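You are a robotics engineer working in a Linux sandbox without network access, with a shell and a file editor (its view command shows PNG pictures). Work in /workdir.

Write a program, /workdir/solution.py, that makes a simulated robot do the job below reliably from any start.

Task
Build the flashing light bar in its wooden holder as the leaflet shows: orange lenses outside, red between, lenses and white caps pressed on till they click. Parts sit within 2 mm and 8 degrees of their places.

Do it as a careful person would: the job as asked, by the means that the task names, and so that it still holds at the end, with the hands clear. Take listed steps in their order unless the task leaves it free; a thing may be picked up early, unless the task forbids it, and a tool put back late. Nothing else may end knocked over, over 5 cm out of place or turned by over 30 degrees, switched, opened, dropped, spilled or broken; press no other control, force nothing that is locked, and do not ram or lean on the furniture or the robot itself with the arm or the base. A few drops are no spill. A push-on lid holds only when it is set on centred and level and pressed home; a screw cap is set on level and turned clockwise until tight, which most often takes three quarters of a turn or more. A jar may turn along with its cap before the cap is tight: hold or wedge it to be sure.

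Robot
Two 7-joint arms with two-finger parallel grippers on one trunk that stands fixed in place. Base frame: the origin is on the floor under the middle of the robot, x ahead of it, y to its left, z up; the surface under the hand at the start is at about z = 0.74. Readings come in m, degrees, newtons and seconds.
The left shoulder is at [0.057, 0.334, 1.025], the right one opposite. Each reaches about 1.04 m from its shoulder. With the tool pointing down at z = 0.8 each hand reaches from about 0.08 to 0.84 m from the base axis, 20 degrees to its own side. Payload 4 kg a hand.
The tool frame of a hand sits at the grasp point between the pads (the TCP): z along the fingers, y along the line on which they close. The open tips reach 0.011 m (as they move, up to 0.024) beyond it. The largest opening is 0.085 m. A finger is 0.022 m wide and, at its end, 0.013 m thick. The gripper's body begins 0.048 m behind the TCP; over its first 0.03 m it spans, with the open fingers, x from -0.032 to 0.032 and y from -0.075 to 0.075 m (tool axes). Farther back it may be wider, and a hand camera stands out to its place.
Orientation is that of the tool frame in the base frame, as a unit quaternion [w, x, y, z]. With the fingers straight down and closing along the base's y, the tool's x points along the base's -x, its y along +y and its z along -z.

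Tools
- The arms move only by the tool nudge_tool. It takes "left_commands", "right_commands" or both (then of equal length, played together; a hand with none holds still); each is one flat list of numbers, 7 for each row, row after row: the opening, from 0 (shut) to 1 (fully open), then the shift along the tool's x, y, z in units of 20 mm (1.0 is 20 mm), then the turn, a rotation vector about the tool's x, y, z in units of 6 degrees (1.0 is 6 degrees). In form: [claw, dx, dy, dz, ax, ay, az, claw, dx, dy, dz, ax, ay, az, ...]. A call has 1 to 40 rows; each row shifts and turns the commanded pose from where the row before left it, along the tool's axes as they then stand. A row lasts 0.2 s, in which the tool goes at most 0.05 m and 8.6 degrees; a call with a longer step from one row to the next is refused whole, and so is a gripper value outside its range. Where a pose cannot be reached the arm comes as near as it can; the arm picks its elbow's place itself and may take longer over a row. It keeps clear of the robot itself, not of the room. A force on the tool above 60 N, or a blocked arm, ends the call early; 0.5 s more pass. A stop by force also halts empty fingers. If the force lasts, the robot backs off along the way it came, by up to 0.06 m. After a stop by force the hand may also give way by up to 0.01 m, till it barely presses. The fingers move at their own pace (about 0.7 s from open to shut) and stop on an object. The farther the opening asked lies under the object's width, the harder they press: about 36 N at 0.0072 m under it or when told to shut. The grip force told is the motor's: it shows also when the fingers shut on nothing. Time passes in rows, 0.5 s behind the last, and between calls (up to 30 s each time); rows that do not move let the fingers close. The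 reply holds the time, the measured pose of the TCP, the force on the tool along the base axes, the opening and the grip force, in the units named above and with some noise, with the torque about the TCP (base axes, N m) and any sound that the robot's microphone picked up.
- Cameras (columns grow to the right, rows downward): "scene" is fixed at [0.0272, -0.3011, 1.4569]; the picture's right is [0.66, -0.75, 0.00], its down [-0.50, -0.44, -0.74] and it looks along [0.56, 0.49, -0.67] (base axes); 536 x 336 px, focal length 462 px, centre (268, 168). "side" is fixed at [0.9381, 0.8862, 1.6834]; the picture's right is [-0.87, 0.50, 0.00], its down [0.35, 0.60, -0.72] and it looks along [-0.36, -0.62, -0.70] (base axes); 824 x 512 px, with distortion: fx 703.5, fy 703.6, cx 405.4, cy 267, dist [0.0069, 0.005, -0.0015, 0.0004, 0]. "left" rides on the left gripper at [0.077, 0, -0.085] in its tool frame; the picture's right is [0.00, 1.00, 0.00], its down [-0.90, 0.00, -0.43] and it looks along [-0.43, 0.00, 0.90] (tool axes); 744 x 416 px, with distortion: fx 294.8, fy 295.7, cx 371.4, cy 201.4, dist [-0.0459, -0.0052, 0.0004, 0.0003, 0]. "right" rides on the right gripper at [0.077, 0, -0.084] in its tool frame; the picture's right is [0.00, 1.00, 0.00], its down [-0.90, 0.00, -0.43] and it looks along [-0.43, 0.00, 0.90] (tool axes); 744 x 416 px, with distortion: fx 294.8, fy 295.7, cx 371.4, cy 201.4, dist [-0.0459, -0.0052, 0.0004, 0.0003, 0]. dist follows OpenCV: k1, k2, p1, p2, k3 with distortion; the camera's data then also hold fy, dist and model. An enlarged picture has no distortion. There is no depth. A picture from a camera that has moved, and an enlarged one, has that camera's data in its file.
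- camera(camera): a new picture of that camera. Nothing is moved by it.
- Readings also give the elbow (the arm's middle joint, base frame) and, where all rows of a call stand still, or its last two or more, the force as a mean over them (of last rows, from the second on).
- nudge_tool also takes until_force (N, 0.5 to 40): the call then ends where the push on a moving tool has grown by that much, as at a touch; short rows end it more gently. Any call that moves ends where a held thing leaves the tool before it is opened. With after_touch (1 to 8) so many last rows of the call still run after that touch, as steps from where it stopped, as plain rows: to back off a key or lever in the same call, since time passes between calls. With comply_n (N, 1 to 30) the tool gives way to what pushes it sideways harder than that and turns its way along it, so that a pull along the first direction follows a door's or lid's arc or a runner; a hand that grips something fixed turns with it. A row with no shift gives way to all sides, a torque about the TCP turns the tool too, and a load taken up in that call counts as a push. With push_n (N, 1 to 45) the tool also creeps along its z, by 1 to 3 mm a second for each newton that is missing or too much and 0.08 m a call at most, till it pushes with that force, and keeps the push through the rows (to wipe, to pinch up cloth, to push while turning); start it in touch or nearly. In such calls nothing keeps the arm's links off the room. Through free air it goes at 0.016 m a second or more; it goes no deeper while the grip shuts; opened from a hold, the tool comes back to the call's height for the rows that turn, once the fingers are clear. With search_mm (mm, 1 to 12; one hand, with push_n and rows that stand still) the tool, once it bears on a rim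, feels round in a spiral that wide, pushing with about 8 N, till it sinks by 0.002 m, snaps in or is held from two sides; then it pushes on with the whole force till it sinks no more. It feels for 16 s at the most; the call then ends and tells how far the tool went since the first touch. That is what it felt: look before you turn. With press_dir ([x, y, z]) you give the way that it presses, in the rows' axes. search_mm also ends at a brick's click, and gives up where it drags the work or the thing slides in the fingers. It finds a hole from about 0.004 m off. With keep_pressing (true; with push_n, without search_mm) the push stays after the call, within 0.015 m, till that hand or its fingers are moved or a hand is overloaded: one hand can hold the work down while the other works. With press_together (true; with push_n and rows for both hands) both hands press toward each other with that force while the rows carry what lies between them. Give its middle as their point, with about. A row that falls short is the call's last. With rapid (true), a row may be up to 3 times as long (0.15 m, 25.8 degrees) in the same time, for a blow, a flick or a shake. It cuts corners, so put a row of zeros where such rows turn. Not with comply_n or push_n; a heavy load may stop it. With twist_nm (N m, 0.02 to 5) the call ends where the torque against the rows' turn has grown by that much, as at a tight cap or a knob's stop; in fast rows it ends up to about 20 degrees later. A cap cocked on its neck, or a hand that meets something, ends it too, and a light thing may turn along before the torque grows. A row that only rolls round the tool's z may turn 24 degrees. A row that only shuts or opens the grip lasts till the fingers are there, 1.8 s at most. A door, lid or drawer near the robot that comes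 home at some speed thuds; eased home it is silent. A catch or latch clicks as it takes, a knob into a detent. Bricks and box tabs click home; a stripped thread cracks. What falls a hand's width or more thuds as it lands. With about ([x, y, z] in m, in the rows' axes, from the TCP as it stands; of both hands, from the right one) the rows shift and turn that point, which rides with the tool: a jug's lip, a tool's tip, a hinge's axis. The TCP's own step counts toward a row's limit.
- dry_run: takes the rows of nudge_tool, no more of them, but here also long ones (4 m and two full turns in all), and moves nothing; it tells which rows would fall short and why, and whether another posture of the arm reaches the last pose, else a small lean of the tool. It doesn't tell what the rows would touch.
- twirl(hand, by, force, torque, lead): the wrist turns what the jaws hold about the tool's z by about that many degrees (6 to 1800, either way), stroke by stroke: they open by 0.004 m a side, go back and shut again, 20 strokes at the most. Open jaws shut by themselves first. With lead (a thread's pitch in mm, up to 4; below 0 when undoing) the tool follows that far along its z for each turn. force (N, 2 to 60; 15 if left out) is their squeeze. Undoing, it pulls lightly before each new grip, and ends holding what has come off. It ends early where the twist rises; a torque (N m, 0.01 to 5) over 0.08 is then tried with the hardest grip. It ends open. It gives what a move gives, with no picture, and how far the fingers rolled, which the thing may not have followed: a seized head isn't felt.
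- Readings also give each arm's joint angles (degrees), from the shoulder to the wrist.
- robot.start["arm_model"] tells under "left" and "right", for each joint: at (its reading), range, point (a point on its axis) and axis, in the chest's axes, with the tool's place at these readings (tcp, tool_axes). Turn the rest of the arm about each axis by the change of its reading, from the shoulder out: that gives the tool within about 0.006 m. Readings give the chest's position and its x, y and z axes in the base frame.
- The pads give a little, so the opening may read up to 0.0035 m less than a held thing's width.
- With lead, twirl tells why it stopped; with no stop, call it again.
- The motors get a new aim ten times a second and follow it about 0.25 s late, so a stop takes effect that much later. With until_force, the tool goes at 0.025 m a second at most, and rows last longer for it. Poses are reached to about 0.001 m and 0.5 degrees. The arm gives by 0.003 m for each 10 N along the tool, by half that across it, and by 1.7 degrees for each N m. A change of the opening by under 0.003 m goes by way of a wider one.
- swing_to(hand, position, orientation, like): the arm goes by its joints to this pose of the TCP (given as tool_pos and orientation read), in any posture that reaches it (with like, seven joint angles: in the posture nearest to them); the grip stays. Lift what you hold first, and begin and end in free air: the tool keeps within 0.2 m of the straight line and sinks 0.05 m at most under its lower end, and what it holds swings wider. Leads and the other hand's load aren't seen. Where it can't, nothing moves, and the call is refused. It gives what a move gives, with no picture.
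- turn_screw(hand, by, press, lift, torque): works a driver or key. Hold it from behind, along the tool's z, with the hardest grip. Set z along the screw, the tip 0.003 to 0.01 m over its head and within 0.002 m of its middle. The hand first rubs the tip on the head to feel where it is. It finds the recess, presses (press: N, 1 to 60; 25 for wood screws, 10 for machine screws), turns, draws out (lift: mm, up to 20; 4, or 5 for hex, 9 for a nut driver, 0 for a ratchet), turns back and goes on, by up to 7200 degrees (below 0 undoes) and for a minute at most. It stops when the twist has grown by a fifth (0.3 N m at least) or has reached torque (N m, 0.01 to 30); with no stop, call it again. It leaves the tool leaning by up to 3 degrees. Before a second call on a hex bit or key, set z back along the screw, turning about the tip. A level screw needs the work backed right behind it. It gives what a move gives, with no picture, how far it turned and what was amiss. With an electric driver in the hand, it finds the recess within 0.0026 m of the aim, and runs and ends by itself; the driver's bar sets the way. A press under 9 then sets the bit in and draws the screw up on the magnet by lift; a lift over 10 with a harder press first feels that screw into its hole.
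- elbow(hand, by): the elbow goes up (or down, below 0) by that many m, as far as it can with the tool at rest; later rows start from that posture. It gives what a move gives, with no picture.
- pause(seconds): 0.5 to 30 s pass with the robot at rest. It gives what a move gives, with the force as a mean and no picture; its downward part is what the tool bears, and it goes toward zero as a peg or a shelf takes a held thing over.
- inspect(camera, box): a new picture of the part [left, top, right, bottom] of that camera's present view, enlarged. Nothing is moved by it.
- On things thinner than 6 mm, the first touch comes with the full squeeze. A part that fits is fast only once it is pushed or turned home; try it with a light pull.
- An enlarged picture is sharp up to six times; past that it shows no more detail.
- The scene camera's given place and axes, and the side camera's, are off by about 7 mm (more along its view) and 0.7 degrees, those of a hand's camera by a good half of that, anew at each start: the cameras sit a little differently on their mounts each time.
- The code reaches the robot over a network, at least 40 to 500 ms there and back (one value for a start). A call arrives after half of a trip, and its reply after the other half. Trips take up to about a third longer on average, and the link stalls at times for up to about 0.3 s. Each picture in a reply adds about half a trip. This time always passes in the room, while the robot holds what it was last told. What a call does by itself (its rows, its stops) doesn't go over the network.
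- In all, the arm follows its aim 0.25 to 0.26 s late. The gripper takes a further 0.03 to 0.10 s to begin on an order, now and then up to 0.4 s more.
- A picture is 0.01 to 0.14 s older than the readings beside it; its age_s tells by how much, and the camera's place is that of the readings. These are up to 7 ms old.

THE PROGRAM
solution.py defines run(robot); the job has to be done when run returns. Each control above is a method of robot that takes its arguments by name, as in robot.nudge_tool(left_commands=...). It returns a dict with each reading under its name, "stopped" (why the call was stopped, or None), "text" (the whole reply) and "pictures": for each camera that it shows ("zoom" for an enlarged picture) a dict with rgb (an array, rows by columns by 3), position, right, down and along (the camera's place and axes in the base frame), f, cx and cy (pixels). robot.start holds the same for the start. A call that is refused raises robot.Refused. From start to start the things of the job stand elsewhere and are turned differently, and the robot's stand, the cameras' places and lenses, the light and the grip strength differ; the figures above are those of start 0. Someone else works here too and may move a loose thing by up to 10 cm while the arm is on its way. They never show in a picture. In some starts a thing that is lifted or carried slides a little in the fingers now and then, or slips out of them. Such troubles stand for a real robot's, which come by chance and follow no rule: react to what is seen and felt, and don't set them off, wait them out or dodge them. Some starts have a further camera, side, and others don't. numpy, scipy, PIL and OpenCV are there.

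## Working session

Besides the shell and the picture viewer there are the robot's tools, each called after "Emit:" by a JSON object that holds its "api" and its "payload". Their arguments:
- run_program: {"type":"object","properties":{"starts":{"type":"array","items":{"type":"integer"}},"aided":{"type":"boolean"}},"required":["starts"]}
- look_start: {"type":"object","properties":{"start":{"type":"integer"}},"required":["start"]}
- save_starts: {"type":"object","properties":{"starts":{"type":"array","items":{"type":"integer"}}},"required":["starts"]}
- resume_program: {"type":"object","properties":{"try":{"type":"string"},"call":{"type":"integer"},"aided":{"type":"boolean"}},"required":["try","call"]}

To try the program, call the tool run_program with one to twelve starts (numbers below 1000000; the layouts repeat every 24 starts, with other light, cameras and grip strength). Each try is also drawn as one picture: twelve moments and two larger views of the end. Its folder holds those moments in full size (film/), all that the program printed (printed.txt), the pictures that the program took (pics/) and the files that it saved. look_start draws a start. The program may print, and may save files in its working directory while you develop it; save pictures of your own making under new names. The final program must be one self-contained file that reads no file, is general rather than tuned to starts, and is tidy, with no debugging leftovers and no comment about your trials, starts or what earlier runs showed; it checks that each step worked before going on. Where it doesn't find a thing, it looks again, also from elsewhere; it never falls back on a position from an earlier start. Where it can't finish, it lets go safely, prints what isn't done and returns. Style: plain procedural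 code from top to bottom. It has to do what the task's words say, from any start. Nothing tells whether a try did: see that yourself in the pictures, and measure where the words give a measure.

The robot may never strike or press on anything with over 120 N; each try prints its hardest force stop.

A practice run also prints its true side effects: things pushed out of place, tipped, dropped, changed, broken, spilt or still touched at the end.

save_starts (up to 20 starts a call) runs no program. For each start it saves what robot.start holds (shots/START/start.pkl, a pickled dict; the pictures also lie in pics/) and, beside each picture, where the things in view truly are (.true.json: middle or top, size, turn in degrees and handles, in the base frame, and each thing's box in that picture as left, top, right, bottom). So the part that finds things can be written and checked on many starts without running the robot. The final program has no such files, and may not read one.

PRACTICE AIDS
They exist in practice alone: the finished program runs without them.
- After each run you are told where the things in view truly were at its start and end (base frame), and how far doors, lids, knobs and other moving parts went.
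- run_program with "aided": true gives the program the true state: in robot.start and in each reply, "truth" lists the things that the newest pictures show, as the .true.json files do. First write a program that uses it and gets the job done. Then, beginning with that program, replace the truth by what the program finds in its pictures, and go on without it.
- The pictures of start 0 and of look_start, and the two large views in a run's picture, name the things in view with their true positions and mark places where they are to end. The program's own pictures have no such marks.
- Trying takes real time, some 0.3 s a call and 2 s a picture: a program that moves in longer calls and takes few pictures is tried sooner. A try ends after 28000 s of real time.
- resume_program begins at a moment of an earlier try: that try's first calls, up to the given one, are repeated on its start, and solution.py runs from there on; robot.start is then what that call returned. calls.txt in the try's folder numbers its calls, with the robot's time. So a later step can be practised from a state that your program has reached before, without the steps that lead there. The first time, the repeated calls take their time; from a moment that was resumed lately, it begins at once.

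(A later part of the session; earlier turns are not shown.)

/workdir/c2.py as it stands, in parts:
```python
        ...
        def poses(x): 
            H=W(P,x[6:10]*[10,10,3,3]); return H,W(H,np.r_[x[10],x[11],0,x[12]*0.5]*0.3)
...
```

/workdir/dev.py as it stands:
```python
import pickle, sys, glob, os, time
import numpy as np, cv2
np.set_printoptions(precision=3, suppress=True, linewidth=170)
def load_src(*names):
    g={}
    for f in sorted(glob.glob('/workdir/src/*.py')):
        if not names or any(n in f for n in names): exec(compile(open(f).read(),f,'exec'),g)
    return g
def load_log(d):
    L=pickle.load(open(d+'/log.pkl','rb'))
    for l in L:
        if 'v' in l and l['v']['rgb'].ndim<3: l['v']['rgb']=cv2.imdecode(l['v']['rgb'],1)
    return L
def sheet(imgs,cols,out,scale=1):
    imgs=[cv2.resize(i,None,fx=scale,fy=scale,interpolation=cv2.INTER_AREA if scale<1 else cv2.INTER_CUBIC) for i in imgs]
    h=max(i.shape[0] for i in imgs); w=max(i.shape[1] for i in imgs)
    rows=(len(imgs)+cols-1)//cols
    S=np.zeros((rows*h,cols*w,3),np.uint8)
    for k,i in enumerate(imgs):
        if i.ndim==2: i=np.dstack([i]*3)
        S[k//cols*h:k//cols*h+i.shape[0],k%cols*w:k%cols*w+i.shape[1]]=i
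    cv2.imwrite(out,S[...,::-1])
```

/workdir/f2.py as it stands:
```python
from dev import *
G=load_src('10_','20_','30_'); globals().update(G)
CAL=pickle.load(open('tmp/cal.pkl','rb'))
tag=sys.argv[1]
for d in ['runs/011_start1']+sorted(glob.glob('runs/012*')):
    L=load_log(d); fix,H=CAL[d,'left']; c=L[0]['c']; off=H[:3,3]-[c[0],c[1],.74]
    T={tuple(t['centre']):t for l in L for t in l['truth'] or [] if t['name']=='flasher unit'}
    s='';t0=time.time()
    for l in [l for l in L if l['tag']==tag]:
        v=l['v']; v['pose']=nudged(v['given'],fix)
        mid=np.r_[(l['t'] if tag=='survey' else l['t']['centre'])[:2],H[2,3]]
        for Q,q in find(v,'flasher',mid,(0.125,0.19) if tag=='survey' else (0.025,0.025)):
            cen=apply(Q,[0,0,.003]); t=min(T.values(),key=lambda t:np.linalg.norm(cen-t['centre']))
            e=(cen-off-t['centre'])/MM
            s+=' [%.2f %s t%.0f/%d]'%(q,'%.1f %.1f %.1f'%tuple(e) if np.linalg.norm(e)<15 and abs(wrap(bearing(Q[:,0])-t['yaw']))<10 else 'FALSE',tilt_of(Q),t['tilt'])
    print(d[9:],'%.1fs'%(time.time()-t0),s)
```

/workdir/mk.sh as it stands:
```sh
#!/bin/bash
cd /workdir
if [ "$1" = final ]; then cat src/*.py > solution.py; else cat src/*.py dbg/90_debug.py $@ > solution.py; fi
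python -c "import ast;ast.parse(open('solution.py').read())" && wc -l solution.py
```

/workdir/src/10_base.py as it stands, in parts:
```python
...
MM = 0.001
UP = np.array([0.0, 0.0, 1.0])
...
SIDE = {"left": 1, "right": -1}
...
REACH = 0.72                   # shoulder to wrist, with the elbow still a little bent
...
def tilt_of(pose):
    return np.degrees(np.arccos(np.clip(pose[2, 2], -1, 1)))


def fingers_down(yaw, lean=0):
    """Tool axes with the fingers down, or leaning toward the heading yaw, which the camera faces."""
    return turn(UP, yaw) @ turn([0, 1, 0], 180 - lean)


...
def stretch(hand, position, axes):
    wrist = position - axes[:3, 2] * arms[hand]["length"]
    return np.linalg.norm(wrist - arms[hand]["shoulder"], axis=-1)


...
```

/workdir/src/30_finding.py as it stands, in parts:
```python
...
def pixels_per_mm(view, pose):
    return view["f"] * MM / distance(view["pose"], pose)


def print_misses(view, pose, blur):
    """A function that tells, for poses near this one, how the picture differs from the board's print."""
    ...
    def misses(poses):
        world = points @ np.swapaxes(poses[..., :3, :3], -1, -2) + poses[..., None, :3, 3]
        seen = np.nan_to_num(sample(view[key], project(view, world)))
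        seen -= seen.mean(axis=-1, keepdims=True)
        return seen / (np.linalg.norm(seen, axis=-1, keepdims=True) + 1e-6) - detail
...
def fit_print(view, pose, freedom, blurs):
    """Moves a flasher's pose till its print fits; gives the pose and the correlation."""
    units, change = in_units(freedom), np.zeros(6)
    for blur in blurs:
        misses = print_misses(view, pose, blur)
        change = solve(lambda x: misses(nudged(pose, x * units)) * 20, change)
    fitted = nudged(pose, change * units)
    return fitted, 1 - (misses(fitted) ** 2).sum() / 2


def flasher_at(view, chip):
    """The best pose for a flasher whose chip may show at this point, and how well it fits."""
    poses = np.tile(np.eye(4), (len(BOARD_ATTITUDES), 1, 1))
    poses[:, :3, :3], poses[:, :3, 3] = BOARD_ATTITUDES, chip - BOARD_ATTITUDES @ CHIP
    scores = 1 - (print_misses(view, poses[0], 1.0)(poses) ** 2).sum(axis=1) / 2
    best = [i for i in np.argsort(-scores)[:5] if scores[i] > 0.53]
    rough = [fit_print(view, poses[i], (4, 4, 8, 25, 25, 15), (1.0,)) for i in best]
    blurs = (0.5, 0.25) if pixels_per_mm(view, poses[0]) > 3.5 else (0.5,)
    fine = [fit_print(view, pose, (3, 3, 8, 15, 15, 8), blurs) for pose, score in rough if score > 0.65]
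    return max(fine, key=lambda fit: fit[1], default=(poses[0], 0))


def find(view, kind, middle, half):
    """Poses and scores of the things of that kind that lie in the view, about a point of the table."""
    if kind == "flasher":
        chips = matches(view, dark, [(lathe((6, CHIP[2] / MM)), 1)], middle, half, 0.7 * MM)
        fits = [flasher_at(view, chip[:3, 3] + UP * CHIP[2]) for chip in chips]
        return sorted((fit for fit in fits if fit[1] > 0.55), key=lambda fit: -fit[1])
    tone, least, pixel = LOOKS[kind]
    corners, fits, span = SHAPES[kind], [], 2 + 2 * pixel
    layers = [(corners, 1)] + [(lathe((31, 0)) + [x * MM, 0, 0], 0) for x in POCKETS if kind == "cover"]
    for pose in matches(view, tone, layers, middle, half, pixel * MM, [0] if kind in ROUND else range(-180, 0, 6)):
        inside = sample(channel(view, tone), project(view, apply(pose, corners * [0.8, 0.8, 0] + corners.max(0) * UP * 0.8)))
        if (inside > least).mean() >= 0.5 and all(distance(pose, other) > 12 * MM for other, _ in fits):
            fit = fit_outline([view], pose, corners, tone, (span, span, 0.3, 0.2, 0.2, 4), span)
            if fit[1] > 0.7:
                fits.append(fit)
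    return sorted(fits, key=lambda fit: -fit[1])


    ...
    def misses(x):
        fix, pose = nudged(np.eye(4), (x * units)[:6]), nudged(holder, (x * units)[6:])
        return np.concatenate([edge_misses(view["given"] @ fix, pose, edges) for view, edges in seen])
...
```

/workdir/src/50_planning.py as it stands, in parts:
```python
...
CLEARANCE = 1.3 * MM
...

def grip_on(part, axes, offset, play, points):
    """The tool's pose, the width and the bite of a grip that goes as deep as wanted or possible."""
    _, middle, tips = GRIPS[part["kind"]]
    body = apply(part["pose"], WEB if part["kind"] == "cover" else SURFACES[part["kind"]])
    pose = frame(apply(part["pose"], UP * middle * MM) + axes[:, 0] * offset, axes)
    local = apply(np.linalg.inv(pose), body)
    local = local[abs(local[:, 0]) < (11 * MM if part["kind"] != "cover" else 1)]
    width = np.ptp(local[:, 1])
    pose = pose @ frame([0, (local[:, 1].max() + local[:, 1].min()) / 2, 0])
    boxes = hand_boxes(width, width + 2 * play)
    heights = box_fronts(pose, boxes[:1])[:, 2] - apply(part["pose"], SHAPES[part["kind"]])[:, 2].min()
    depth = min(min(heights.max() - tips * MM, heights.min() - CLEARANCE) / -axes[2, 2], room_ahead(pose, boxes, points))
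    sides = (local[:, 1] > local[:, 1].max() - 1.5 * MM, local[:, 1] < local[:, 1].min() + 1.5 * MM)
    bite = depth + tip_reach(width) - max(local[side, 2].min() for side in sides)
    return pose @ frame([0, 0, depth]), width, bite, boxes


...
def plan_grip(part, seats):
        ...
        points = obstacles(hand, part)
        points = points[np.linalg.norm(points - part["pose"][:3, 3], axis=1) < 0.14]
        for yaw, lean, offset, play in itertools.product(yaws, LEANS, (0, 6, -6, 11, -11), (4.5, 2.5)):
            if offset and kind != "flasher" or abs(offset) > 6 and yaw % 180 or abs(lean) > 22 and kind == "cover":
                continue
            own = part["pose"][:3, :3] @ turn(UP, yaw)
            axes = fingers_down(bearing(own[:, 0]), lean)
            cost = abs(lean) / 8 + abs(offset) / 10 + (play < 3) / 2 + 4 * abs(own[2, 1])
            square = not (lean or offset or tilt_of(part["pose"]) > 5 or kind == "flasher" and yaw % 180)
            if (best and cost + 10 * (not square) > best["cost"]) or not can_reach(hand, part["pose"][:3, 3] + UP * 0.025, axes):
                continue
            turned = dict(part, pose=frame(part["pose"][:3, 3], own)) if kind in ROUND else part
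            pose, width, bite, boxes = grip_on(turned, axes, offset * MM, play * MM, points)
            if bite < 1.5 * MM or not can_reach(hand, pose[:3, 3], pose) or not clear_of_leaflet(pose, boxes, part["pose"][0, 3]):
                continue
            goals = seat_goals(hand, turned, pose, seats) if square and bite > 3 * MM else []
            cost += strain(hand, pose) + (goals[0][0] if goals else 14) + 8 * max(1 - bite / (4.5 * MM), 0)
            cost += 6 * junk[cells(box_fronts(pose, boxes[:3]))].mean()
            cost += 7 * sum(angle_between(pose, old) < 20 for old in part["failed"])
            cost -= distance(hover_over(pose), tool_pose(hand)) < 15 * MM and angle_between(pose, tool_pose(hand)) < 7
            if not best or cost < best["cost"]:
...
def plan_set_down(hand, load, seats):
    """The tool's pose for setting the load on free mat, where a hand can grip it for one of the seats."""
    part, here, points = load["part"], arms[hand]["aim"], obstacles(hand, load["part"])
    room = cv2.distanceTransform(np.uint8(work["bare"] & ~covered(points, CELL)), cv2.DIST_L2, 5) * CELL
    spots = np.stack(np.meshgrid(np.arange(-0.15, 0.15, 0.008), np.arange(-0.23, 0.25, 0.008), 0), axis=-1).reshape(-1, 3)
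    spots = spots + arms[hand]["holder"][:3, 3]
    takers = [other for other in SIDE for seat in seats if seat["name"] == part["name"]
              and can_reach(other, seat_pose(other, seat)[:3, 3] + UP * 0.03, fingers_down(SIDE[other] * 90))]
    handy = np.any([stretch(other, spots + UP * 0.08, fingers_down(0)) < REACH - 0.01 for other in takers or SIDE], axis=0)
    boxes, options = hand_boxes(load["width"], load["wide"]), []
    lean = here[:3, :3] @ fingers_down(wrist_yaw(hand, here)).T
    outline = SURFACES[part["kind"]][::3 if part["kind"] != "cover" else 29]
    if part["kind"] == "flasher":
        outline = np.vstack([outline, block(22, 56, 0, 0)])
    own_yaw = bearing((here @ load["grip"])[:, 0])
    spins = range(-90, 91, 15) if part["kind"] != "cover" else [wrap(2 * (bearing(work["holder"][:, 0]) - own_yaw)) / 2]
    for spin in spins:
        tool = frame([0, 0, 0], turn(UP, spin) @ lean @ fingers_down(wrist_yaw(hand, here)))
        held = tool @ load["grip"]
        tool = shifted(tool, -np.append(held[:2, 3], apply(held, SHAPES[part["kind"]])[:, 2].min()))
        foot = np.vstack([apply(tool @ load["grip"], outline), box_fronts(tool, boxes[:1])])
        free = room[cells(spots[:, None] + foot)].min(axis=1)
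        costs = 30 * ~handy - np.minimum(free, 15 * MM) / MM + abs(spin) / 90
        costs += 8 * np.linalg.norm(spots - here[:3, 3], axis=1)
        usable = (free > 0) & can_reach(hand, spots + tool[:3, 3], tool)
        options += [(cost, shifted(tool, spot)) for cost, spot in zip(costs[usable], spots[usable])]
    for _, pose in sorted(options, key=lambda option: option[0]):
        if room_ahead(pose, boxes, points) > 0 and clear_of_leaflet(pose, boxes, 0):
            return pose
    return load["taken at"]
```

View /workdir/tmp/a.png

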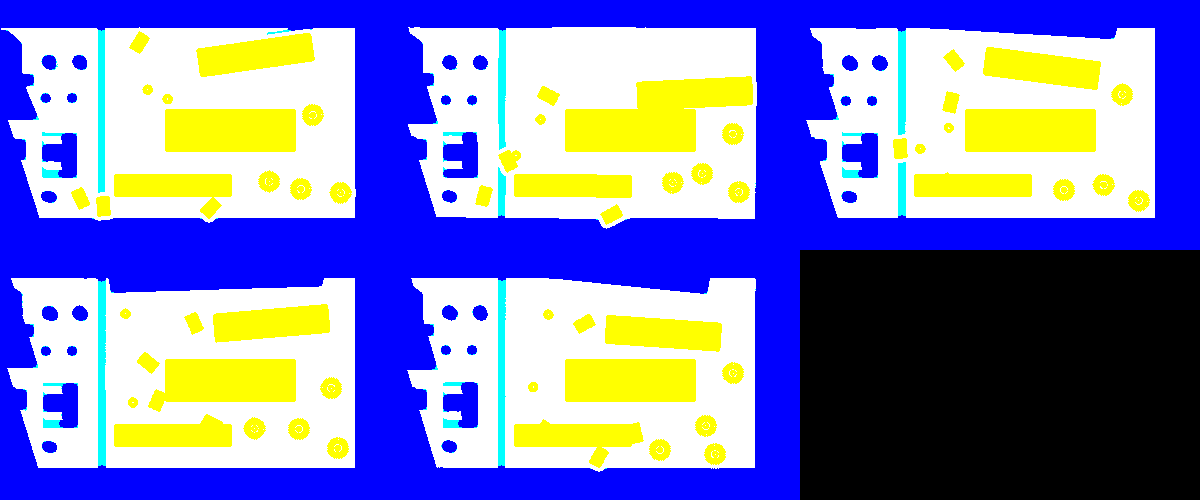

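```bash
cd /workdir && python - <<'E'
def sub(f,a,b):
    s=open(f).read(); assert s.count(a)==1,(f,a,s.count(a)); open(f,'w').write(s.replace(a,b))
f='src/30_finding.py'
sub(f,'''    blurs = (0.5, 0.25) if pixels_per_mm(view, poses[0]) > 3.5 else (0.5,)
    fine = [fit_print(view, pose, (3, 3, 8, 15, 15, 8), blurs) for''','''    fine = [fit_print(view, pose, (3, 3, 8, 15, 15, 8), (0.5, 0.25)) for''')
sub(f,'''    return fitted, 1 - (misses(fitted) ** 2).sum() / 2
''','''    return fitted, 1 - (print_misses(view, pose, max(blurs[-1], 0.5))(fitted) ** 2).sum() / 2
''')
f='src/50_planning.py'
sub(f,'''heights.min() - CLEARANCE) / -axes[2, 2]''','''heights.min() - floor) / -axes[2, 2]''')
sub(f,'''def grip_on(part, axes, offset, play, points):''','''def grip_on(part, axes, offset, play, floor, points):''')
sub(f,'''            square = not (lean or offset or tilt_of(part["pose"]) > 5 or kind == "flasher" and yaw % 180)
''','''            square = abs(lean) <= 15 * (kind == "cover") and not (offset or kind == "flasher" and yaw % 180)
            square = square and tilt_of(part["pose"]) < 5
''')
sub(f,'''grip_on(turned, axes, offset * MM, play * MM, points)''','''grip_on(turned, axes, offset * MM, play * MM, floor, points)''')
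sub(f,'''            pose, width, bite, boxes =''','''            floor = (tips - 0.8 * (kind == "cover")) * MM if square else CLEARANCE
            pose, width, bite, boxes =''')
sub(f,'''    handy = np.any([stretch(other, spots + UP * 0.08, fingers_down(0)) < REACH - 0.01 for other in takers or SIDE], axis=0)
''','''    needed = np.min([stretch(other, spots + UP * 0.08, fingers_down(0)) for other in takers or SIDE], axis=0)
    too_far = (needed > REACH - 0.01) * (15 + 400 * (needed - REACH))
''')
sub(f,'''30 * ~handy -''','''too_far -''')
E
python f2.py survey; python f2.py 'flasher unit' | cut -c1-170 | head -5; ./mk.sh
```

```text
start1 14.1s  [0.84 -0.4 -0.4 -0.2 t0/0] [0.86 0.6 0.9 0.8 t27/0] [0.85 0.3 0.4 -1.4 t0/0] [0.83 0.2 -0.1 -0.1 t0/0] [0.85 1.5 0.1 -2.4 t0/0]
start10 17.0s  [0.84 0.7 -0.5 -0.5 t0/0] [0.84 -1.6 0.3 -0.5 t0/0] [0.81 0.9 -0.9 -0.3 t1/0] [0.80 0.8 -0.8 -2.4 t0/0] [0.83 0.1 0.2 -1.0 t1/0]
start2 14.5s  [0.87 0.0 0.2 0.2 t0/0] [0.80 -0.5 0.1 0.8 t0/0] [0.85 0.1 -0.3 -0.3 t1/0] [0.83 0.3 0.6 -0.5 t1/0]
start4 14.7s  [0.71 -0.3 -1.0 0.9 t1/0] [0.75 -0.3 -1.5 1.2 t18/17] [0.81 -0.3 -0.2 0.6 t1/0] [0.76 -0.3 0.2 0.5 t18/17] [0.85 -0.3 -0.5 1.1 t14/0] [0.84 -0.2 0.5 -0.1 t0/0]
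start5 17.4s  [0.84 -0.6 -0.5 1.1 t13/14] [0.74 -0.1 -0.5 0.5 t0/0] [0.84 -0.7 0.7 -0.9 t1/0] [0.74 -0.6 -0.2 -0.4 t34/34] [0.82 0.1 -0.3 -1.6 t0/0]
start6 12.8s  [0.78 1.1 -0.7 0.5 t1/0] [0.86 0.5 0.1 0.3 t0/0] [0.81 0.3 -0.9 -0.1 t0/0] [0.81 -2.0 1.2 1.7 t1/0] [0.82 0.4 -0.2 -0.1 t0/0]
start7 13.2s  [0.84 -0.2 0.0 -0.7 t0/0] [0.85 -0.5 0.3 0.7 t9/0] [0.83 0.2 0.3 -0.3 t0/0] [0.82 0.1 -0.5 -0.3 t1/0]
start8 15.9s  [0.71 -0.0 -0.9 1.4 t1/0] [0.87 0.5 0.8 -0.4 t1/0] [0.85 0.2 0.3 -0.7 t41/41] [0.84 0.6 -0.2 -1.4 t1/0] [0.83 -0.3 -0.5 -0.4 t0/0]
start9 14.5s  [0.80 0.7 -1.3 1.3 t15/14] [0.80 -1.6 1.3 2.1 t14/14] [0.79 0.1 -0.3 -0.3 t0/0] [0.71 0.4 -0.2 -1.2 t3/0] [0.85 1.1 0.5 -0.2 t4/0] [0.84 -0.1 0.9 0.8 t1/0]
start1 3.3s  [0.83 -0.1 -0.2 -0.4 t1/0] [0.81 0.4 -0.4 -0.4 t1/0] [0.83 -0.2 -0.2 -0.5 t0/0] [0.84 -0.2 -0.5 0.1 t1/0]
start10 3.1s  [0.84 -0.3 -0.5 -0.5 t1/0] [0.83 0.1 -0.1 -0.6 t1/0] [0.82 0.2 -0.6 -0.3 t1/0] [0.85 0.5 0.1 -0.9 t1/0]
start2 3.9s  [0.84 0.2 -0.3 -0.4 t1/0] [0.83 -0.1 -0.2 0.1 t1/0] [0.83 -0.1 -0.5 -0.1 t1/0] [0.86 -0.3 0.3 -0.3 t1/0] [0.84 -0.1 0.3 -0.2 t1/0]
start4 4.1s  [0.83 0.3 0.4 0.6 t1/0] [0.83 0.4 -0.4 0.1 t1/0] [0.86 0.6 -0.3 -1.1 t17/17] [0.85 0.1 -0.3 -0.5 t17/17] [0.83 0.0 -0.4 -0.6 t2/0]
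start5 4.4s  [0.84 -0.9 0.6 -0.7 t1/0] [0.63 FALSE t65/34] [0.84 -0.6 -0.2 -1.2 t34/34] [0.85 -0.1 0.2 -1.4 t13/14] [0.85 -0.5 0.1 -0.2 t11/14] [0.85 -0.5 -0.1 -0.7 t1/0]
1223 solution.py
```

```bash
cd /workdir && sed -i 's/if fit\[1\] > 0.55), key/if fit[1] > 0.66), key/' src/30_finding.py && ./mk.sh
```

```text
1223 solution.py
```

Emit:
{"api": "run_program", "payload": {"starts": [0,1,2,5], "aided": true}}

```text
start 0: the program ran to its end; ended at 704 s after 277 calls; force stops 0; side effects: none; picture: runs/013_start0/film.png
truly, at the start (base frame, m): flasher unit middle [0.513, -0.011, 0.743], turned 75.0 degrees; flasher unit middle [0.511, 0.308, 0.743], turned 83.0 degrees; flasher unit middle [0.579, 0.31, 0.743], turned -54.0 degrees; flasher unit middle [0.689, 0.218, 0.743], turned -155.0 degrees; black front cover middle [0.674, 0.064, 0.748], turned 83.0 degrees; white post cap middle [0.519, 0.255, 0.747], turned -63.0 degrees; white post cap middle [0.552, 0.267, 0.747], turned -91.0 degrees; orange lens middle [0.461, -0.085, 0.75], turned -69.0 degrees; red lens middle [0.436, 0.006, 0.75], turned -78.0 degrees; red lens middle [0.638, -0.157, 0.75], turned -104.0 degrees; orange lens middle [0.541, -0.137, 0.75], turned -85.0 degrees; teal round cell middle [0.55, 0.395, 0.751], turned -90.0 degrees; spacer sleeve middle [0.63, 0.358, 0.756], turned -90.0 degrees; teal round cell middle [0.5, 0.395, 0.751], turned -90.0 degrees; spacer sleeve middle [0.63, 0.405, 0.756], turned -90.0 degrees; red signal lamp middle [0.44, 0.41, 0.752], turned -89.0 degrees
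truly, at the end (base frame, m): flasher unit middle [0.576, -0.017, 0.757], turned -90.0 degrees; flasher unit middle [0.575, 0.031, 0.757], turned -90.0 degrees; flasher unit middle [0.575, 0.127, 0.757], turned -90.0 degrees; flasher unit middle [0.575, 0.08, 0.757], turned -90.0 degrees; black front cover middle [0.674, 0.064, 0.748], turned 83.0 degrees; white post cap middle [0.519, 0.255, 0.747], turned -63.0 degrees; white post cap middle [0.552, 0.267, 0.747], turned -91.0 degrees; orange lens middle [0.461, -0.085, 0.75], turned -69.0 degrees; red lens middle [0.436, 0.006, 0.75], turned -78.0 degrees; red lens middle [0.638, -0.157, 0.75], turned -104.0 degrees; orange lens middle [0.541, -0.137, 0.75], turned -85.0 degrees; grey back plate middle [0.575, 0.055, 0.763], turned -90.0 degrees; yellow t-shirt middle [0.529, -0.375, 0.778]; spacer sleeve middle [0.63, 0.358, 0.756], turned -90.0 degrees; grey basket middle [0.62, -0.38, 0.77], turned -90.0 degrees; teal round cell middle [0.55, 0.395, 0.751], turned -90.0 degrees
136 Trouble: the fingers did not close on the flasher as they should
172 Trouble: the flasher is not where it was seen
214 Trouble: the flasher sits askew in the fingers
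286 Trouble: the flasher sits askew in the fingers
322 Trouble: the cover is not where it was seen
350 Trouble: the cover is not where it was seen
382 Trouble: the cover is not where it was seen
412 Trouble: the cover is not where it was seen
442 Trouble: the cover is not where it was seen
472 Trouble: the cover is not where it was seen
518 Trouble: the cover is not where it was seen
546 Trouble: the cover is not where it was seen
576 Trouble: the cover is not where it was seen
606 Trouble: the cover is not where it was seen
636 Trouble: the cover is not where it was seen
665 Trouble: the cover is not where it was seen
694 Trouble: the cover is not where it was seen
701 Not done: cover, cap, cap, orange lens, red lens, red lens, orange lens

start 1: the program ran to its end; ended at 629 s after 262 calls; force stops 0; side effects: none; picture: runs/013_start1/film.png
truly, at the start (base frame, m): flasher unit middle [0.539, 0.255, 0.743], turned 26.0 degrees; flasher unit middle [0.851, 0.136, 0.743], turned -32.0 degrees; flasher unit middle [0.523, 0.209, 0.743], turned 5.0 degrees; flasher unit middle [0.52, -0.007, 0.743], turned 136.0 degrees; black front cover middle [0.826, -0.095, 0.748], turned -82.0 degrees; white post cap middle [0.738, 0.08, 0.747], turned -61.0 degrees; white post cap middle [0.757, 0.12, 0.747], turned -129.0 degrees; orange lens middle [0.558, -0.186, 0.75], turned -96.0 degrees; red lens middle [0.573, -0.122, 0.75], turned 62.0 degrees; red lens middle [0.705, -0.209, 0.75], turned -86.0 degrees; orange lens middle [0.551, -0.266, 0.75], turned -79.0 degrees; red signal lamp middle [0.54, 0.31, 0.752], turned -89.0 degrees; grey back plate middle [0.675, -0.045, 0.763], turned -90.0 degrees; yellow t-shirt middle [0.629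, -0.475, 0.778]; teal round cell middle [0.6, 0.295, 0.751], turned -90.0 degrees; green signal lamp middle [0.54, 0.36, 0.752], turned -85.0 degrees
truly, at the end (base frame, m): flasher unit middle [0.675, 0.027, 0.757], turned -90.0 degrees; flasher unit middle [0.675, -0.02, 0.757], turned -90.0 degrees; flasher unit middle [0.675, -0.116, 0.757], turned -90.0 degrees; flasher unit middle [0.675, -0.069, 0.757], turned -90.0 degrees; black front cover middle [0.823, -0.097, 0.748], turned -83.0 degrees; white post cap middle [0.738, 0.08, 0.747], turned -61.0 degrees; white post cap middle [0.757, 0.12, 0.747], turned -129.0 degrees; orange lens middle [0.558, -0.186, 0.75], turned -96.0 degrees; red lens middle [0.573, -0.122, 0.75], turned 62.0 degrees; red lens middle [0.705, -0.209, 0.75], turned -86.0 degrees; orange lens middle [0.551, -0.266, 0.75], turned -79.0 degrees; grey back plate middle [0.675, -0.045, 0.763], turned -90.0 degrees; blue relay middle [0.547, 0.412, 0.758], turned -95.0 degrees; yellow fuse carrier middle [0.547, 0.46, 0.752], turned -86.0 degrees; green signal lamp middle [0.54, 0.36, 0.752], turned -85.0 degrees; brown probe block middle [0.547, 0.505, 0.752], turned -92.0 degrees
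112 Trouble: the flasher sits askew in the fingers
196 Trouble: the fingers did not close on the flasher as they should
216 Trouble: the fingers did not close on the flasher as they should
223 Trouble: the flasher is not where it was seen
235 Trouble: the fingers did not close on the flasher as they should
406 Trouble: the flasher sits askew in the fingers
442 Trouble: the cover is not where it was seen
466 Trouble: the fingers did not close on the cover as they should
479 Trouble: the fingers did not close on the cover as they should
490 Trouble: the fingers did not close on the cover as they should
495 Trouble: the cover is not where it was seen
510 Trouble: the cover is not where it was seen
526 Trouble: the cover is not where it was seen
541 Trouble: the cover is not where it was seen
556 Trouble: the cover is not where it was seen
572 Trouble: the cover is not where it was seen
587 Trouble: the cover is not where it was seen
603 Trouble: the cover is not where it was seen
618 Trouble: the cover is not where it was seen
625 Not done: cover, cap, cap, orange lens, red lens, red lens, orange lens

start 2: the program ran to its end; ended at 876 s after 383 calls; force stops 0; side effects: none; picture: runs/013_start2/film.png
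truly, at the start (base frame, m): flasher unit middle [0.518, 0.27, 0.755], turned 34.0 degrees; flasher unit middle [0.681, 0.264, 0.743], turned -14.0 degrees; flasher unit middle [0.765, 0.257, 0.743], turned 37.0 degrees; flasher unit middle [0.589, 0.365, 0.743], turned -176.0 degrees; black front cover middle [0.749, 0.082, 0.748], turned 82.0 degrees; white post cap middle [0.588, 0.325, 0.747], turned -56.0 degrees; white post cap middle [0.63, 0.268, 0.747], turned -79.0 degrees; orange lens middle [0.515, -0.041, 0.75], turned -75.0 degrees; red lens middle [0.505, 0.038, 0.75], turned 67.0 degrees; red lens middle [0.696, -0.079, 0.75], turned 133.0 degrees; orange lens middle [0.484, -0.111, 0.75], turned -64.0 degrees; teal round cell middle [0.55, 0.445, 0.751], turned -90.0 degrees; red signal lamp middle [0.49, 0.46, 0.752], turned -89.0 degrees; teal round cell middle [0.6, 0.445, 0.751], turned -90.0 degrees; spacer sleeve middle [0.68, 0.408, 0.756], turned -90.0 degrees; green signal lamp middle [0.49, 0.51, 0.752], turned -85.0 degrees
truly, at the end (base frame, m): flasher unit middle [0.625, 0.177, 0.757], turned -90.0 degrees; flasher unit middle [0.625, 0.129, 0.757], turned -90.0 degrees; flasher unit middle [0.624, 0.033, 0.757], turned -90.0 degrees; flasher unit middle [0.624, 0.08, 0.757], turned -90.0 degrees; black front cover middle [0.749, 0.082, 0.748], turned 82.0 degrees; white post cap middle [0.589, 0.324, 0.747], turned -56.0 degrees; white post cap middle [0.63, 0.268, 0.747], turned -79.0 degrees; orange lens middle [0.515, -0.041, 0.75], turned -75.0 degrees; red lens middle [0.505, 0.038, 0.75], turned 67.0 degrees; red lens middle [0.696, -0.079, 0.75], turned 133.0 degrees; orange lens middle [0.484, -0.111, 0.75], turned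 -64.0 degrees; grey back plate middle [0.624, 0.104, 0.763], turned -90.0 degrees; yellow t-shirt middle [0.579, -0.325, 0.778]; leaflet middle [0.914, 0.142, 0.873], turned -93.0 degrees; spacer sleeve middle [0.68, 0.408, 0.756], turned -90.0 degrees; teal round cell middle [0.6, 0.445, 0.751], turned -90.0 degrees
134 Trouble: the flasher sits askew in the fingers
161 Trouble: the flasher sits askew in the fingers
211 Trouble: the flasher sits askew in the fingers
235 Trouble: the flasher sits askew in the fingers
257 Trouble: the flasher sits askew in the fingers
281 Trouble: the flasher sits askew in the fingers
305 Trouble: the flasher sits askew in the fingers
330 Trouble: the flasher sits askew in the fingers
356 Trouble: the flasher sits askew in the fingers
380 Trouble: the flasher sits askew in the fingers
403 Trouble: the flasher sits askew in the fingers
428 Trouble: the flasher sits askew in the fingers
474 Trouble: the flasher slipped out of the fingers
492 Trouble: the flasher sits askew in the fingers
568 Trouble: the fingers did not close on the flasher as they should
571 Trouble: the flasher is not where it was seen
624 Trouble: the flasher sits askew in the fingers
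672 Trouble: the cover is not where it was seen
688 Trouble: the cover is not where it was seen
704 Trouble: the cover is not where it was seen
720 Trouble: the cover is not where it was seen
736 Trouble: the cover is not where it was seen
752 Trouble: the cover is not where it was seen
769 Trouble: the cover is not where it was seen
785 Trouble: the cover is not where it was seen
800 Trouble: the cover is not where it was seen
816 Trouble: the cover is not where it was seen
832 Trouble: the cover is not where it was seen
848 Trouble: the cover is not where it was seen
864 Trouble: the cover is not where it was seen
872 Not done: cover, cap, cap, orange lens, red lens, red lens, orange lens

start 5: the program ran to its end; ended at 674 s after 289 calls; force stops 0; side effects: test sleeve2 tipped; test sleeve2 was pushed out of place; test strip was pushed out of place; picture: runs/013_start5/film.png
truly, at the start (base frame, m): flasher unit middle [0.423, 0.167, 0.743], turned 149.0 degrees; flasher unit middle [0.477, 0.281, 0.752], turned 136.0 degrees; flasher unit middle [0.47, 0.097, 0.745], turned -167.0 degrees; flasher unit middle [0.689, 0.197, 0.743], turned 119.0 degrees; black front cover middle [0.669, 0.039, 0.748], turned -94.0 degrees; white post cap middle [0.562, 0.299, 0.747], turned 172.0 degrees; white post cap middle [0.707, 0.269, 0.747], turned -107.0 degrees; orange lens middle [0.484, -0.046, 0.75], turned -85.0 degrees; red lens middle [0.436, 0.046, 0.75], turned -91.0 degrees; red lens middle [0.589, -0.101, 0.75], turned 146.0 degrees; orange lens middle [0.427, -0.064, 0.75], turned -87.0 degrees; teal round cell middle [0.501, 0.445, 0.751], turned -90.0 degrees; teal round cell middle [0.55, 0.445, 0.751], turned -90.0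 degrees; red signal lamp middle [0.44, 0.46, 0.752], turned -89.0 degrees; spacer sleeve middle [0.63, 0.408, 0.756], turned -90.0 degrees; spacer sleeve middle [0.63, 0.455, 0.756], turned -90.0 degrees
truly, at the end (base frame, m): flasher unit middle [0.575, 0.081, 0.757], turned -90.0 degrees; flasher unit middle [0.487, 0.286, 0.754], turned 141.0 degrees; flasher unit middle [0.575, 0.034, 0.757], turned -90.0 degrees; flasher unit middle [0.575, 0.177, 0.757], turned -90.0 degrees; black front cover middle [0.669, 0.039, 0.748], turned -94.0 degrees; white post cap middle [0.562, 0.299, 0.747], turned 172.0 degrees; white post cap middle [0.707, 0.269, 0.747], turned -108.0 degrees; orange lens middle [0.484, -0.046, 0.75], turned -85.0 degrees; red lens middle [0.436, 0.046, 0.75], turned -91.0 degrees; red lens middle [0.589, -0.101, 0.75], turned 146.0 degrees; orange lens middle [0.427, -0.064, 0.75], turned -87.0 degrees; grey back plate middle [0.575, 0.105, 0.763], turned -90.0 degrees; sample strip middle [0.541, -0.055, 0.751], turned -112.0 degrees; yellow t-shirt middle [0.529, -0.325, 0.778]; leaflet middle [0.862, 0.152, 0.873], turned -96.0 degrees; grey basket middle [0.62, -0.33, 0.77], turned -90.0 degrees
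268 Trouble: the fingers did not close on the flasher as they should
270 Trouble: the flasher is not where it was seen
379 Trouble: the fingers did not close on the flasher as they should
410 Trouble: the flasher is not where it was seen
413 Trouble: the flasher is not where it was seen
475 Trouble: the flasher is not where it was seen
478 Trouble: the flasher is not where it was seen
482 Trouble: the flasher is not where it was seen
484 Trouble: the flasher is not where it was seen
491 Trouble: there is no room to grip the flasher
548 Trouble: the flasher is not where it was seen
607 Trouble: the flasher is not where it was seen
611 Trouble: the flasher is not where it was seen
671 Not done: flasher, cover, cap, cap, orange lens, red lens, red lens, orange lens
```

```bash
cd /workdir; cut -c1-210 runs/013_start0/log.txt | grep -v "find.*\[\]" | awk '$1<325' | grep -v "  plan " | head -150
```

```text
  13.6 look #0 learn_holder
  17.0 look #1 learn_holder
  20.6   play right {} miss [2.1 -0.8 0.4] F [-0.3, -0.2, 0.0] w 85.0 heard None  []
  20.6 look #2 learn_holder
  24.7 look #3 learn_holder
  24.7 calibrate [-0.2 1.3 8.3](-0.2 -0.3 0.1) [576.6 54.8 740.2] -89.89 score 0.95 t 0.4
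  28.1   play right {} miss [0.8 1.0 -3.8] F [-0.5, -0.5, 0.4] w 85.0 heard None  []
  28.1 look #4 survey
  28.1   find cover ['[99.8 9.3 -0.0] y-97 t0 q0.85'] t 1.9
  28.1   find lens ['[63.4 -212.3 0.3] y-0 t0 q0.84'] t 0.1
  39.1   play right {} miss [-2.2 2.7 0.9] F [0.7, 1.0, 0.1] w 85.0 heard None  []
  39.1 look #5 survey
  39.1   find flasher ['[-61.7 -65.9 -1.2] y75 t1 q0.78'] t 3.9
  39.1   find lens ['[-33.6 -191.5 0.3] y-1 t0 q0.97', '[-113.1 -139.7 0.0] y-1 t0 q0.93', '[-138.6 -49.1 -0.0] y1 t0 q0.83'] t 0.2
  51.9   play right {} miss [-0.8 1.7 1.2] F [-0.9, 0.4, 0.6] w 85.0 heard None  []
  59.8   play left {} miss [-4.1 0.8 -0.8] F [1.0, -0.1, 0.3] w 85.4 heard None  []
  59.8 look #6 learn_holder
  63.1   play left {} miss [-0.6 -1.5 1.8] F [-0.1, 0.4, -0.2] w 85.4 heard None  []
  63.1 look #7 learn_holder
  66.7 look #8 learn_holder
  71.0   play left {} miss [0.5 -2.0 0.9] F [0.5, 0.4, -0.4] w 85.4 heard None  []
  71.0 look #9 learn_holder
  71.0 calibrate [-0.1 -3.0 -1.9](0.1 0.5 0.2) [574.7 55.2 740.1] -90.14 score 0.93 t 0.3
  74.1 look #10 survey
  74.1   find flasher ['[-66.3 252.9 0.4] y83 t1 q0.84', '[1.6 255.5 -0.1] y-54 t0 q0.80'] t 5.1
  74.1   find cap ['[-57.5 200.6 -0.2] y-1 t0 q1.00', '[-24.7 212.1 -0.2] y-2 t0 q0.98'] t 1.2
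  74.1   find rest ['[-112.0 115.3 -0.8] y-90 t0 q0.99', '[-112.0 149.6 -0.7] y-90 t0 q0.81'] t 1.9
  86.8   play left {} miss [1.2 -2.0 -2.9] F [0.1, 0.0, 0.7] w 85.4 heard None  []
  86.8 look #11 survey
  86.8   find flasher ['[1.8 256.0 0.4] y-54 t2 q0.84', '[111.8 163.1 0.3] y-156 t1 q0.84'] t 3.8
  86.8   find cover ['[96.2 10.6 0.3] y-98 t0 q0.79'] t 1.8
 102.2 look #12 look_again
 102.2   find flasher ['[1.5 256.2 -1.5] y-54 t1 q0.84'] t 0.7
 102.2 TAKE flasher left
 106.8   play left {'until_force': 4} miss [0.4 -0.5 -1.1] F [0.4, 0.2, 0.1] w 30.2 heard None  []
 111.0   took w 20.7 grip [0.1 -0.0 26.1]
 111.0 FIT flasher -0.07200000000000001
 113.3 look #13 measure_grip
 113.3   grip change [0.6 -0.4 0.3](0.2 -0.7 0.5) now [0.7 0.4 25.8] q 0.72
 114.9   play left {} miss [-1.4 -1.8 0.1] F [-0.1, 0.0, 0.3] w 20.7 heard None  []
 116.4   play left {'until_force': 4} miss [0.8 -0.4 2.3] F [0.4, -0.2, 0.3] w 20.7 heard None stopped in row 3 ( []
 116.4     part-goal [0.4 0.8 0.3](0.0 -0.5 0.2)
 120.0   play left {} miss [1.8 -0.3 0.9] F [0.0, 0.7, 0.0] w 27.6 heard None  []
 120.0   fitted
 126.8 look #14 look_again
 126.8   find flasher ['[-66.7 253.4 -1.1] y83 t1 q0.83'] t 0.8
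 126.8 TAKE flasher left
 129.1   play left {} miss [0.7 -1.2 -1.6] F [0.4, -1.2, 0.1] w 30.0 heard None  []
 131.2   play left {'until_force': 4} miss [0.9 1.0 0.4] F [-0.4, 0.0, 0.5] w 30.0 heard None  []
 135.8   play left {} miss [4.1 -0.3 3.3] F [0.3, -0.1, 0.3] w 30.0 heard None  []
 135.8 >>> Trouble: the fingers did not close on the flasher as they should
 144.1 look #15 look_again
 144.1   find flasher ['[112.6 163.1 -1.7] y-155 t1 q0.87'] t 0.8
 144.1 TAKE flasher left
 148.7   play left {'until_force': 4} miss [-0.4 0.7 0.2] F [-0.9, 0.3, -0.7] w 30.0 heard None  []
 151.0   took w 21.0 grip [-0.1 -0.0 25.5]
 151.0 FIT flasher -0.024
 153.8 look #16 measure_grip
 153.8   grip change [-0.7 -0.3 -0.2](0.3 0.1 0.0) now [-0.9 0.3 25.7] q 0.73
 156.8   play left {'until_force': 4} miss [1.0 -0.4 8.3] F [0.2, 1.1, 0.2] w 21.0 heard None stopped in row 3 ( []
 156.8     part-goal [0.3 1.0 6.3](0.0 0.4 0.3)
 164.9   play left {'push_n': 9, 'search_mm': 3} miss [0.5 1.1 -6.6] F [-1.1, 0.3, -0.2] w 21.0 heard None stopped in row 2 (left hand): it sank and bears again, or is held from two sides; the commanded pose is
 164.9     part-goal [-0.9 0.5 -0.3](-0.2 0.0 0.1)
 168.4   play left {} miss [-0.5 1.8 1.8] F [-0.5, -0.1, -0.1] w 27.6 heard None  []
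 168.4   fitted
 171.7   play left {} miss [-0.7 -3.3 -2.8] F [0.2, 0.1, 1.2] w 30.0 heard None  []
 171.7 look #17 look_again
 171.7 >>> Trouble: the flasher is not where it was seen
 180.9   play right {} miss [-0.7 -1.8 1.9] F [0.2, 0.7, 0.1] w 42.8 heard None  []
 180.9 look #18 look_again
 180.9   find flasher ['[-61.9 -65.9 -1.1] y75 t1 q0.84'] t 0.8
 180.9 TAKE flasher right
 183.9   play right {} miss [1.7 0.9 -1.3] F [-0.1, -0.8, 0.1] w 42.8 heard None  []
 185.9   play right {'until_force': 4} miss [-0.1 0.5 0.1] F [-0.3, 0.1, -0.1] w 42.8 heard None  []
 188.0   play right {} miss [0.2 2.0 0.6] F [0.8, 0.3, -0.2] w 34.3 heard None  []
 188.0   took w 34.3 grip [0.3 -0.0 24.9]
 188.0   set down at [105.8 -158.1 25.0] yaw -180 t 0.4
 193.0   play right {'until_force': 4} miss [0.5 -0.2 3.1] F [0.9, 0.6, 0.5] w 34.3 heard None stopped in row 6 ( []
 193.0     part-goal [182.2 108.8 -13.5](-1.1 0.1 -179.8)
 196.6   play right {} miss [2.9 -1.1 1.2] F [0.3, -0.7, 0.2] w 42.9 heard None  []
 200.5 look #19 look_again
 200.5   find flasher ['[106.0 -158.9 -1.6] y90 t0 q0.85'] t 0.8
 200.5 TAKE flasher right
 206.6   play right {'until_force': 4} miss [-0.2 -0.2 0.3] F [0.1, -0.2, 0.7] w 29.9 heard None  []
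 208.7   took w 20.7 grip [0.1 0.0 26.1]
 208.7 FIT flasher 0.07200000000000001
 214.3   play right {} miss [-1.5 -0.7 2.1] F [0.5, 0.0, -0.2] w 20.7 heard None  []
 214.3 look #20 measure_grip
 214.3   grip change [-0.3 1.5 -0.9](-0.0 -0.5 0.1) now [-0.2 -1.5 26.9] q 0.73
 214.3 >>> Trouble: the flasher sits askew in the fingers
 216.3   set down at [64.5 -158.3 27.0] yaw -270 t 0.4
 218.5   play right {} miss [-0.7 -1.6 -2.0] F [-0.3, -0.1, -0.2] w 20.7 heard None  []
 220.6   play right {'until_force': 4} miss [-0.1 1.5 2.5] F [0.0, -0.5, 1.1] w 20.7 heard None stopped in row 6 ( []
 220.6     part-goal [84.5 65.6 -14.5](-0.1 0.1 0.2)
 224.1   play right {} miss [-0.9 -0.0 -1.9] F [0.3, -0.2, 1.1] w 30.0 heard None  []
 230.1 look #21 look_again
 230.1   find flasher ['[65.6 -156.1 -0.4] y-90 t0 q0.82'] t 0.7
 230.1 TAKE flasher right
 232.6   play right {} miss [1.5 1.6 1.1] F [0.4, -0.2, -0.9] w 30.0 heard None  []
 234.9   play right {'until_force': 4} miss [0.9 -0.3 -0.3] F [-0.4, 0.3, 0.0] w 30.0 heard None  []
 237.2   took w 20.7 grip [0.1 0.0 25.6]
 237.2 FIT flasher 0.07200000000000001
 239.0   play right {} miss [-0.8 0.4 2.7] F [-0.1, 0.0, -0.6] w 20.7 heard None  []
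 239.0 look #22 measure_grip
 239.0   grip change [-0.1 0.7 -0.7](-0.3 0.6 -0.4) now [0.3 0.7 26.2] q 0.74
 242.0   play right {'until_force': 4} miss [-0.9 0.1 7.7] F [0.8, 0.0, -0.3] w 20.7 heard None stopped in row 3 ( []
 242.0     part-goal [-0.2 -0.9 5.7](-0.4 1.0 0.0)
 244.6   play right {'push_n': 9, 'search_mm': 3} miss [0.2 0.7 -6.2] F [0.4, -0.3, 0.5] w 20.7 heard None stopped in row 2 (right hand): it sank and bears again, or is held from two sides; the commanded pose i
 244.6     part-goal [-0.8 0.2 -0.5](-0.2 0.9 -0.1)
 248.7   fitted
 257.8 look #23 survey
 257.8   find flasher ['[-4.3 256.9 0.6] y82 t0 q0.83', '[-1.6 73.0 13.5] y-90 t0 q0.71', '[-41.6 427.8 11.6] y0 t0 q0.68'] t 3.6
 269.7 look #24 look_again
 269.7   find flasher ['[-4.2 257.0 -1.3] y82 t1 q0.83'] t 0.8
 269.7 TAKE flasher left
 274.5   play left {'until_force': 4} miss [0.4 -0.7 -0.4] F [-0.2, 0.1, 0.5] w 30.0 heard None  []
 280.1   took w 20.9 grip [-0.7 0.0 25.0]
 280.1 FIT flasher 0.024
 285.5   play left {} miss [-0.9 -0.0 2.8] F [-1.1, 0.8, 0.0] w 20.9 heard None  []
 285.5 look #25 measure_grip
 285.5   grip change [-1.2 -0.0 -0.6](-0.0 -0.2 0.3) now [-1.9 0.0 25.6] q 0.73
 285.5 >>> Trouble: the flasher sits askew in the fingers
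 287.6   set down at [32.7 -167.5 25.5] yaw 105 t 0.4
 290.2   play left {} miss [0.4 -0.4 -4.0] F [0.1, 0.2, -0.3] w 20.9 heard None  []
 292.3   play left {'until_force': 4} miss [-0.7 0.3 2.5] F [0.3, 0.1, 0.5] w 20.9 heard None stopped in row 6 ( []
 292.3     part-goal [141.6 33.7 -14.4](0.1 -0.3 15.2)
 297.6 look #26 look_again
 297.6   find flasher ['[31.2 -165.6 -0.6] y-75 t0 q0.83'] t 0.8
 297.6 TAKE flasher left
 302.2   play left {'until_force': 4} miss [0.9 -1.3 -0.8] F [1.0, -0.1, 0.4] w 30.4 heard None  []
 306.6   play left {} miss [-1.0 1.9 -0.7] F [0.0, 0.3, -0.3] w 20.6 heard None  []
 306.6   took w 20.6 grip [-0.0 0.0 24.8]
 306.6 FIT flasher 0.024
 308.7 look #27 measure_grip
 308.7   grip change [0.3 -0.0 0.9](0.4 -0.6 -1.1) now [0.3 0.0 23.9] q 0.72
 311.8   play left {'until_force': 4} miss [0.9 0.5 10.1] F [0.2, 0.4, 0.5] w 20.6 heard None stopped in row 3 ( []
 311.8     part-goal [-0.6 0.9 8.1](0.3 -0.3 -0.1)
 315.3   play left {'push_n': 9, 'search_mm': 3} miss [1.1 0.0 -7.6] F [0.5, 0.0, -0.2] w 20.6 heard None stopped in row 2 (left hand): it sank and bears again, or is held from two sides; the commanded pose is 
 315.3     part-goal [0.0 0.9 0.5](0.2 -0.5 -0.1)
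 318.8   play left {} miss [0.0 0.9 2.2] F [-0.4, 0.6, 0.5] w 27.3 heard None  []
 318.8   fitted
 322.5 look #28 look_again
 322.5 >>> Trouble: the cover is not where it was seen
```

```bash
cd /workdir && cut -c1-170 runs/013_start2/log.txt | grep -v "find.*\[\]" | awk '$1>100 && $1<330' | grep -v "  plan \|play.*{} miss" | head -70; cat > sv.py <<'E'
from dev import *
# sv.py run cols scale idx...
L=load_log(sys.argv[1]); ims=[]
for i in sys.argv[4:]:
    for k in ([int(i)] if i.lstrip('-').isdigit() else [k for k,l in enumerate(L) if l['tag']==i]):
        im=L[k]['v']['rgb'].copy(); cv2.putText(im,'%d %s %.0f'%(k,L[k]['tag'],L[k]['clock']),(5,25),0,.8,(255,255,0),2); ims.append(im)
sheet(ims,int(sys.argv[2]),'tmp/a.png',float(sys.argv[3]))
E
python sv.py runs/013_start0 3 0.7 13 20 22 25 28 23
```

```text
 104.5 look #11 survey
 104.5   find flasher ['[57.6 159.1 -0.5] y-14 t0 q0.85', '[141.8 153.0 -0.8] y37 t0 q0.82'] t 3.7
 104.5   find cap ['[6.5 163.5 -0.2] y0 t0 q1.00'] t 1.2
 121.7 look #12 look_again
 121.7   find flasher ['[-105.4 165.4 10.8] y34 t0 q0.87'] t 0.9
 121.7 TAKE flasher left
 127.1   play left {'until_force': 4} miss [-0.4 1.2 0.1] F [-0.5, 0.1, -1.0] w 29.7 heard None  []
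 129.7   took w 20.9 grip [-0.3 0.0 26.5]
 129.7 FIT flasher -0.07200000000000001
 134.3 look #13 measure_grip
 134.3   grip change [-0.2 1.5 0.8](0.3 -0.1 0.1) now [-0.5 -1.5 25.8] q 0.73
 134.3 >>> Trouble: the flasher sits askew in the fingers
 136.7   set down at [18.4 209.6 25.6] yaw 90 t 0.3
 141.5   play left {'until_force': 4} miss [-0.7 -0.4 2.7] F [0.2, -0.1, 0.5] w 20.9 heard None stopped in row 6 ( []
 141.5     part-goal [-137.7 17.6 -14.1](0.2 0.1 0.2)
 147.6 look #14 look_again
 147.6   find flasher ['[20.2 211.3 -2.0] y-90 t1 q0.84'] t 0.8
 147.6 TAKE flasher left
 152.8   play left {'until_force': 4} miss [0.8 1.4 -0.2] F [-0.7, 0.7, -0.4] w 30.3 heard None  []
 159.2   took w 20.8 grip [0.5 0.0 25.1]
 159.2 FIT flasher -0.07200000000000001
 161.4 look #15 measure_grip
 161.4   grip change [0.5 1.5 -0.1](0.4 -0.2 -0.0) now [1.0 -1.5 25.3] q 0.73
 161.4 >>> Trouble: the flasher sits askew in the fingers
 164.0   set down at [18.4 211.0 25.1] yaw 90 t 0.3
 168.8   play left {'until_force': 4} miss [0.1 0.4 2.8] F [0.1, -0.9, 1.0] w 20.8 heard None stopped in row 6 ( []
 168.8     part-goal [-138.4 18.4 -14.1](0.4 -0.2 0.2)
 175.1 look #16 look_again
 175.1   find flasher ['[19.9 210.9 -0.8] y-90 t0 q0.83'] t 1.0
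 175.1 TAKE flasher left
 180.6   play left {'until_force': 4} miss [-0.3 0.2 -1.8] F [0.5, -0.4, -0.4] w 30.3 heard None  []
 183.4   took w 20.7 grip [0.4 -0.0 24.2]
 183.4 FIT flasher -0.07200000000000001
 185.6 look #17 measure_grip
 185.6   grip change [0.1 1.4 0.2](0.3 -0.4 -0.5) now [0.5 -1.4 24.0] q 0.72
 189.5   play left {'until_force': 4} miss [0.4 0.2 2.1] F [0.2, -0.1, 0.7] w 20.7 heard None stopped in row 3 ( []
 189.5     part-goal [-0.2 0.3 0.1](0.4 -0.5 -0.2)
 193.4   fitted
 197.2 look #18 look_again
 197.2   find flasher ['[57.9 158.7 -1.2] y-14 t0 q0.83'] t 0.8
 197.2 TAKE flasher left
 202.3   play left {'until_force': 4} miss [-0.9 0.2 0.3] F [-0.8, 0.0, 0.2] w 30.7 heard None  []
 207.2   took w 20.8 grip [0.5 0.0 25.8]
 207.2 FIT flasher -0.024
 210.7 look #19 measure_grip
 210.7   grip change [-1.2 1.3 0.0](-0.4 -0.1 0.0) now [-0.8 -1.3 25.8] q 0.74
 210.7 >>> Trouble: the flasher sits askew in the fingers
 213.0   set down at [58.6 161.3 25.6] yaw 90 t 0.3
 217.7   play left {'until_force': 4} miss [-0.7 -0.5 3.1] F [-0.2, -0.1, 0.6] w 20.8 heard None stopped in row 6 ( []
 217.7     part-goal [-137.4 57.5 -13.9](-0.4 0.1 0.2)
 223.7 look #20 look_again
 223.7   find flasher ['[59.0 162.8 -2.2] y-90 t1 q0.84'] t 0.8
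 223.7 TAKE flasher left
 228.7   play left {'until_force': 4} miss [1.3 1.0 1.1] F [0.3, 0.0, -0.1] w 30.2 heard None  []
 232.6   took w 20.6 grip [0.4 0.0 26.7]
 232.6 FIT flasher -0.024
 234.8 look #21 measure_grip
 234.8   grip change [0.6 1.2 -0.6](-0.0 -0.4 0.1) now [1.0 -1.2 27.3] q 0.73
 234.8 >>> Trouble: the flasher sits askew in the fingers
 237.1   set down at [58.7 163.0 27.2] yaw 90 t 0.3
 241.7   play left {'until_force': 4} miss [0.9 0.5 2.4] F [-0.6, 0.1, 4.0] w 20.6 heard None  []
 241.7     part-goal [-138.5 59.1 -14.4](0.1 -0.4 0.1)
 247.5 look #22 look_again
 247.5   find flasher ['[60.7 163.2 -1.4] y-90 t0 q0.85'] t 0.8
 247.5 TAKE flasher left
 252.8   play left {'until_force': 4} miss [-0.9 -0.3 0.7] F [0.2, -0.5, 0.7] w 30.4 heard None  []
 255.2   took w 20.8 grip [-0.4 0.0 26.7]
 255.2 FIT flasher -0.024
 257.4 look #23 measure_grip
 257.4   grip change [0.2 1.6 -0.3](1.0 -0.2 -0.2) now [-0.2 -1.6 27.0] q 0.72
```

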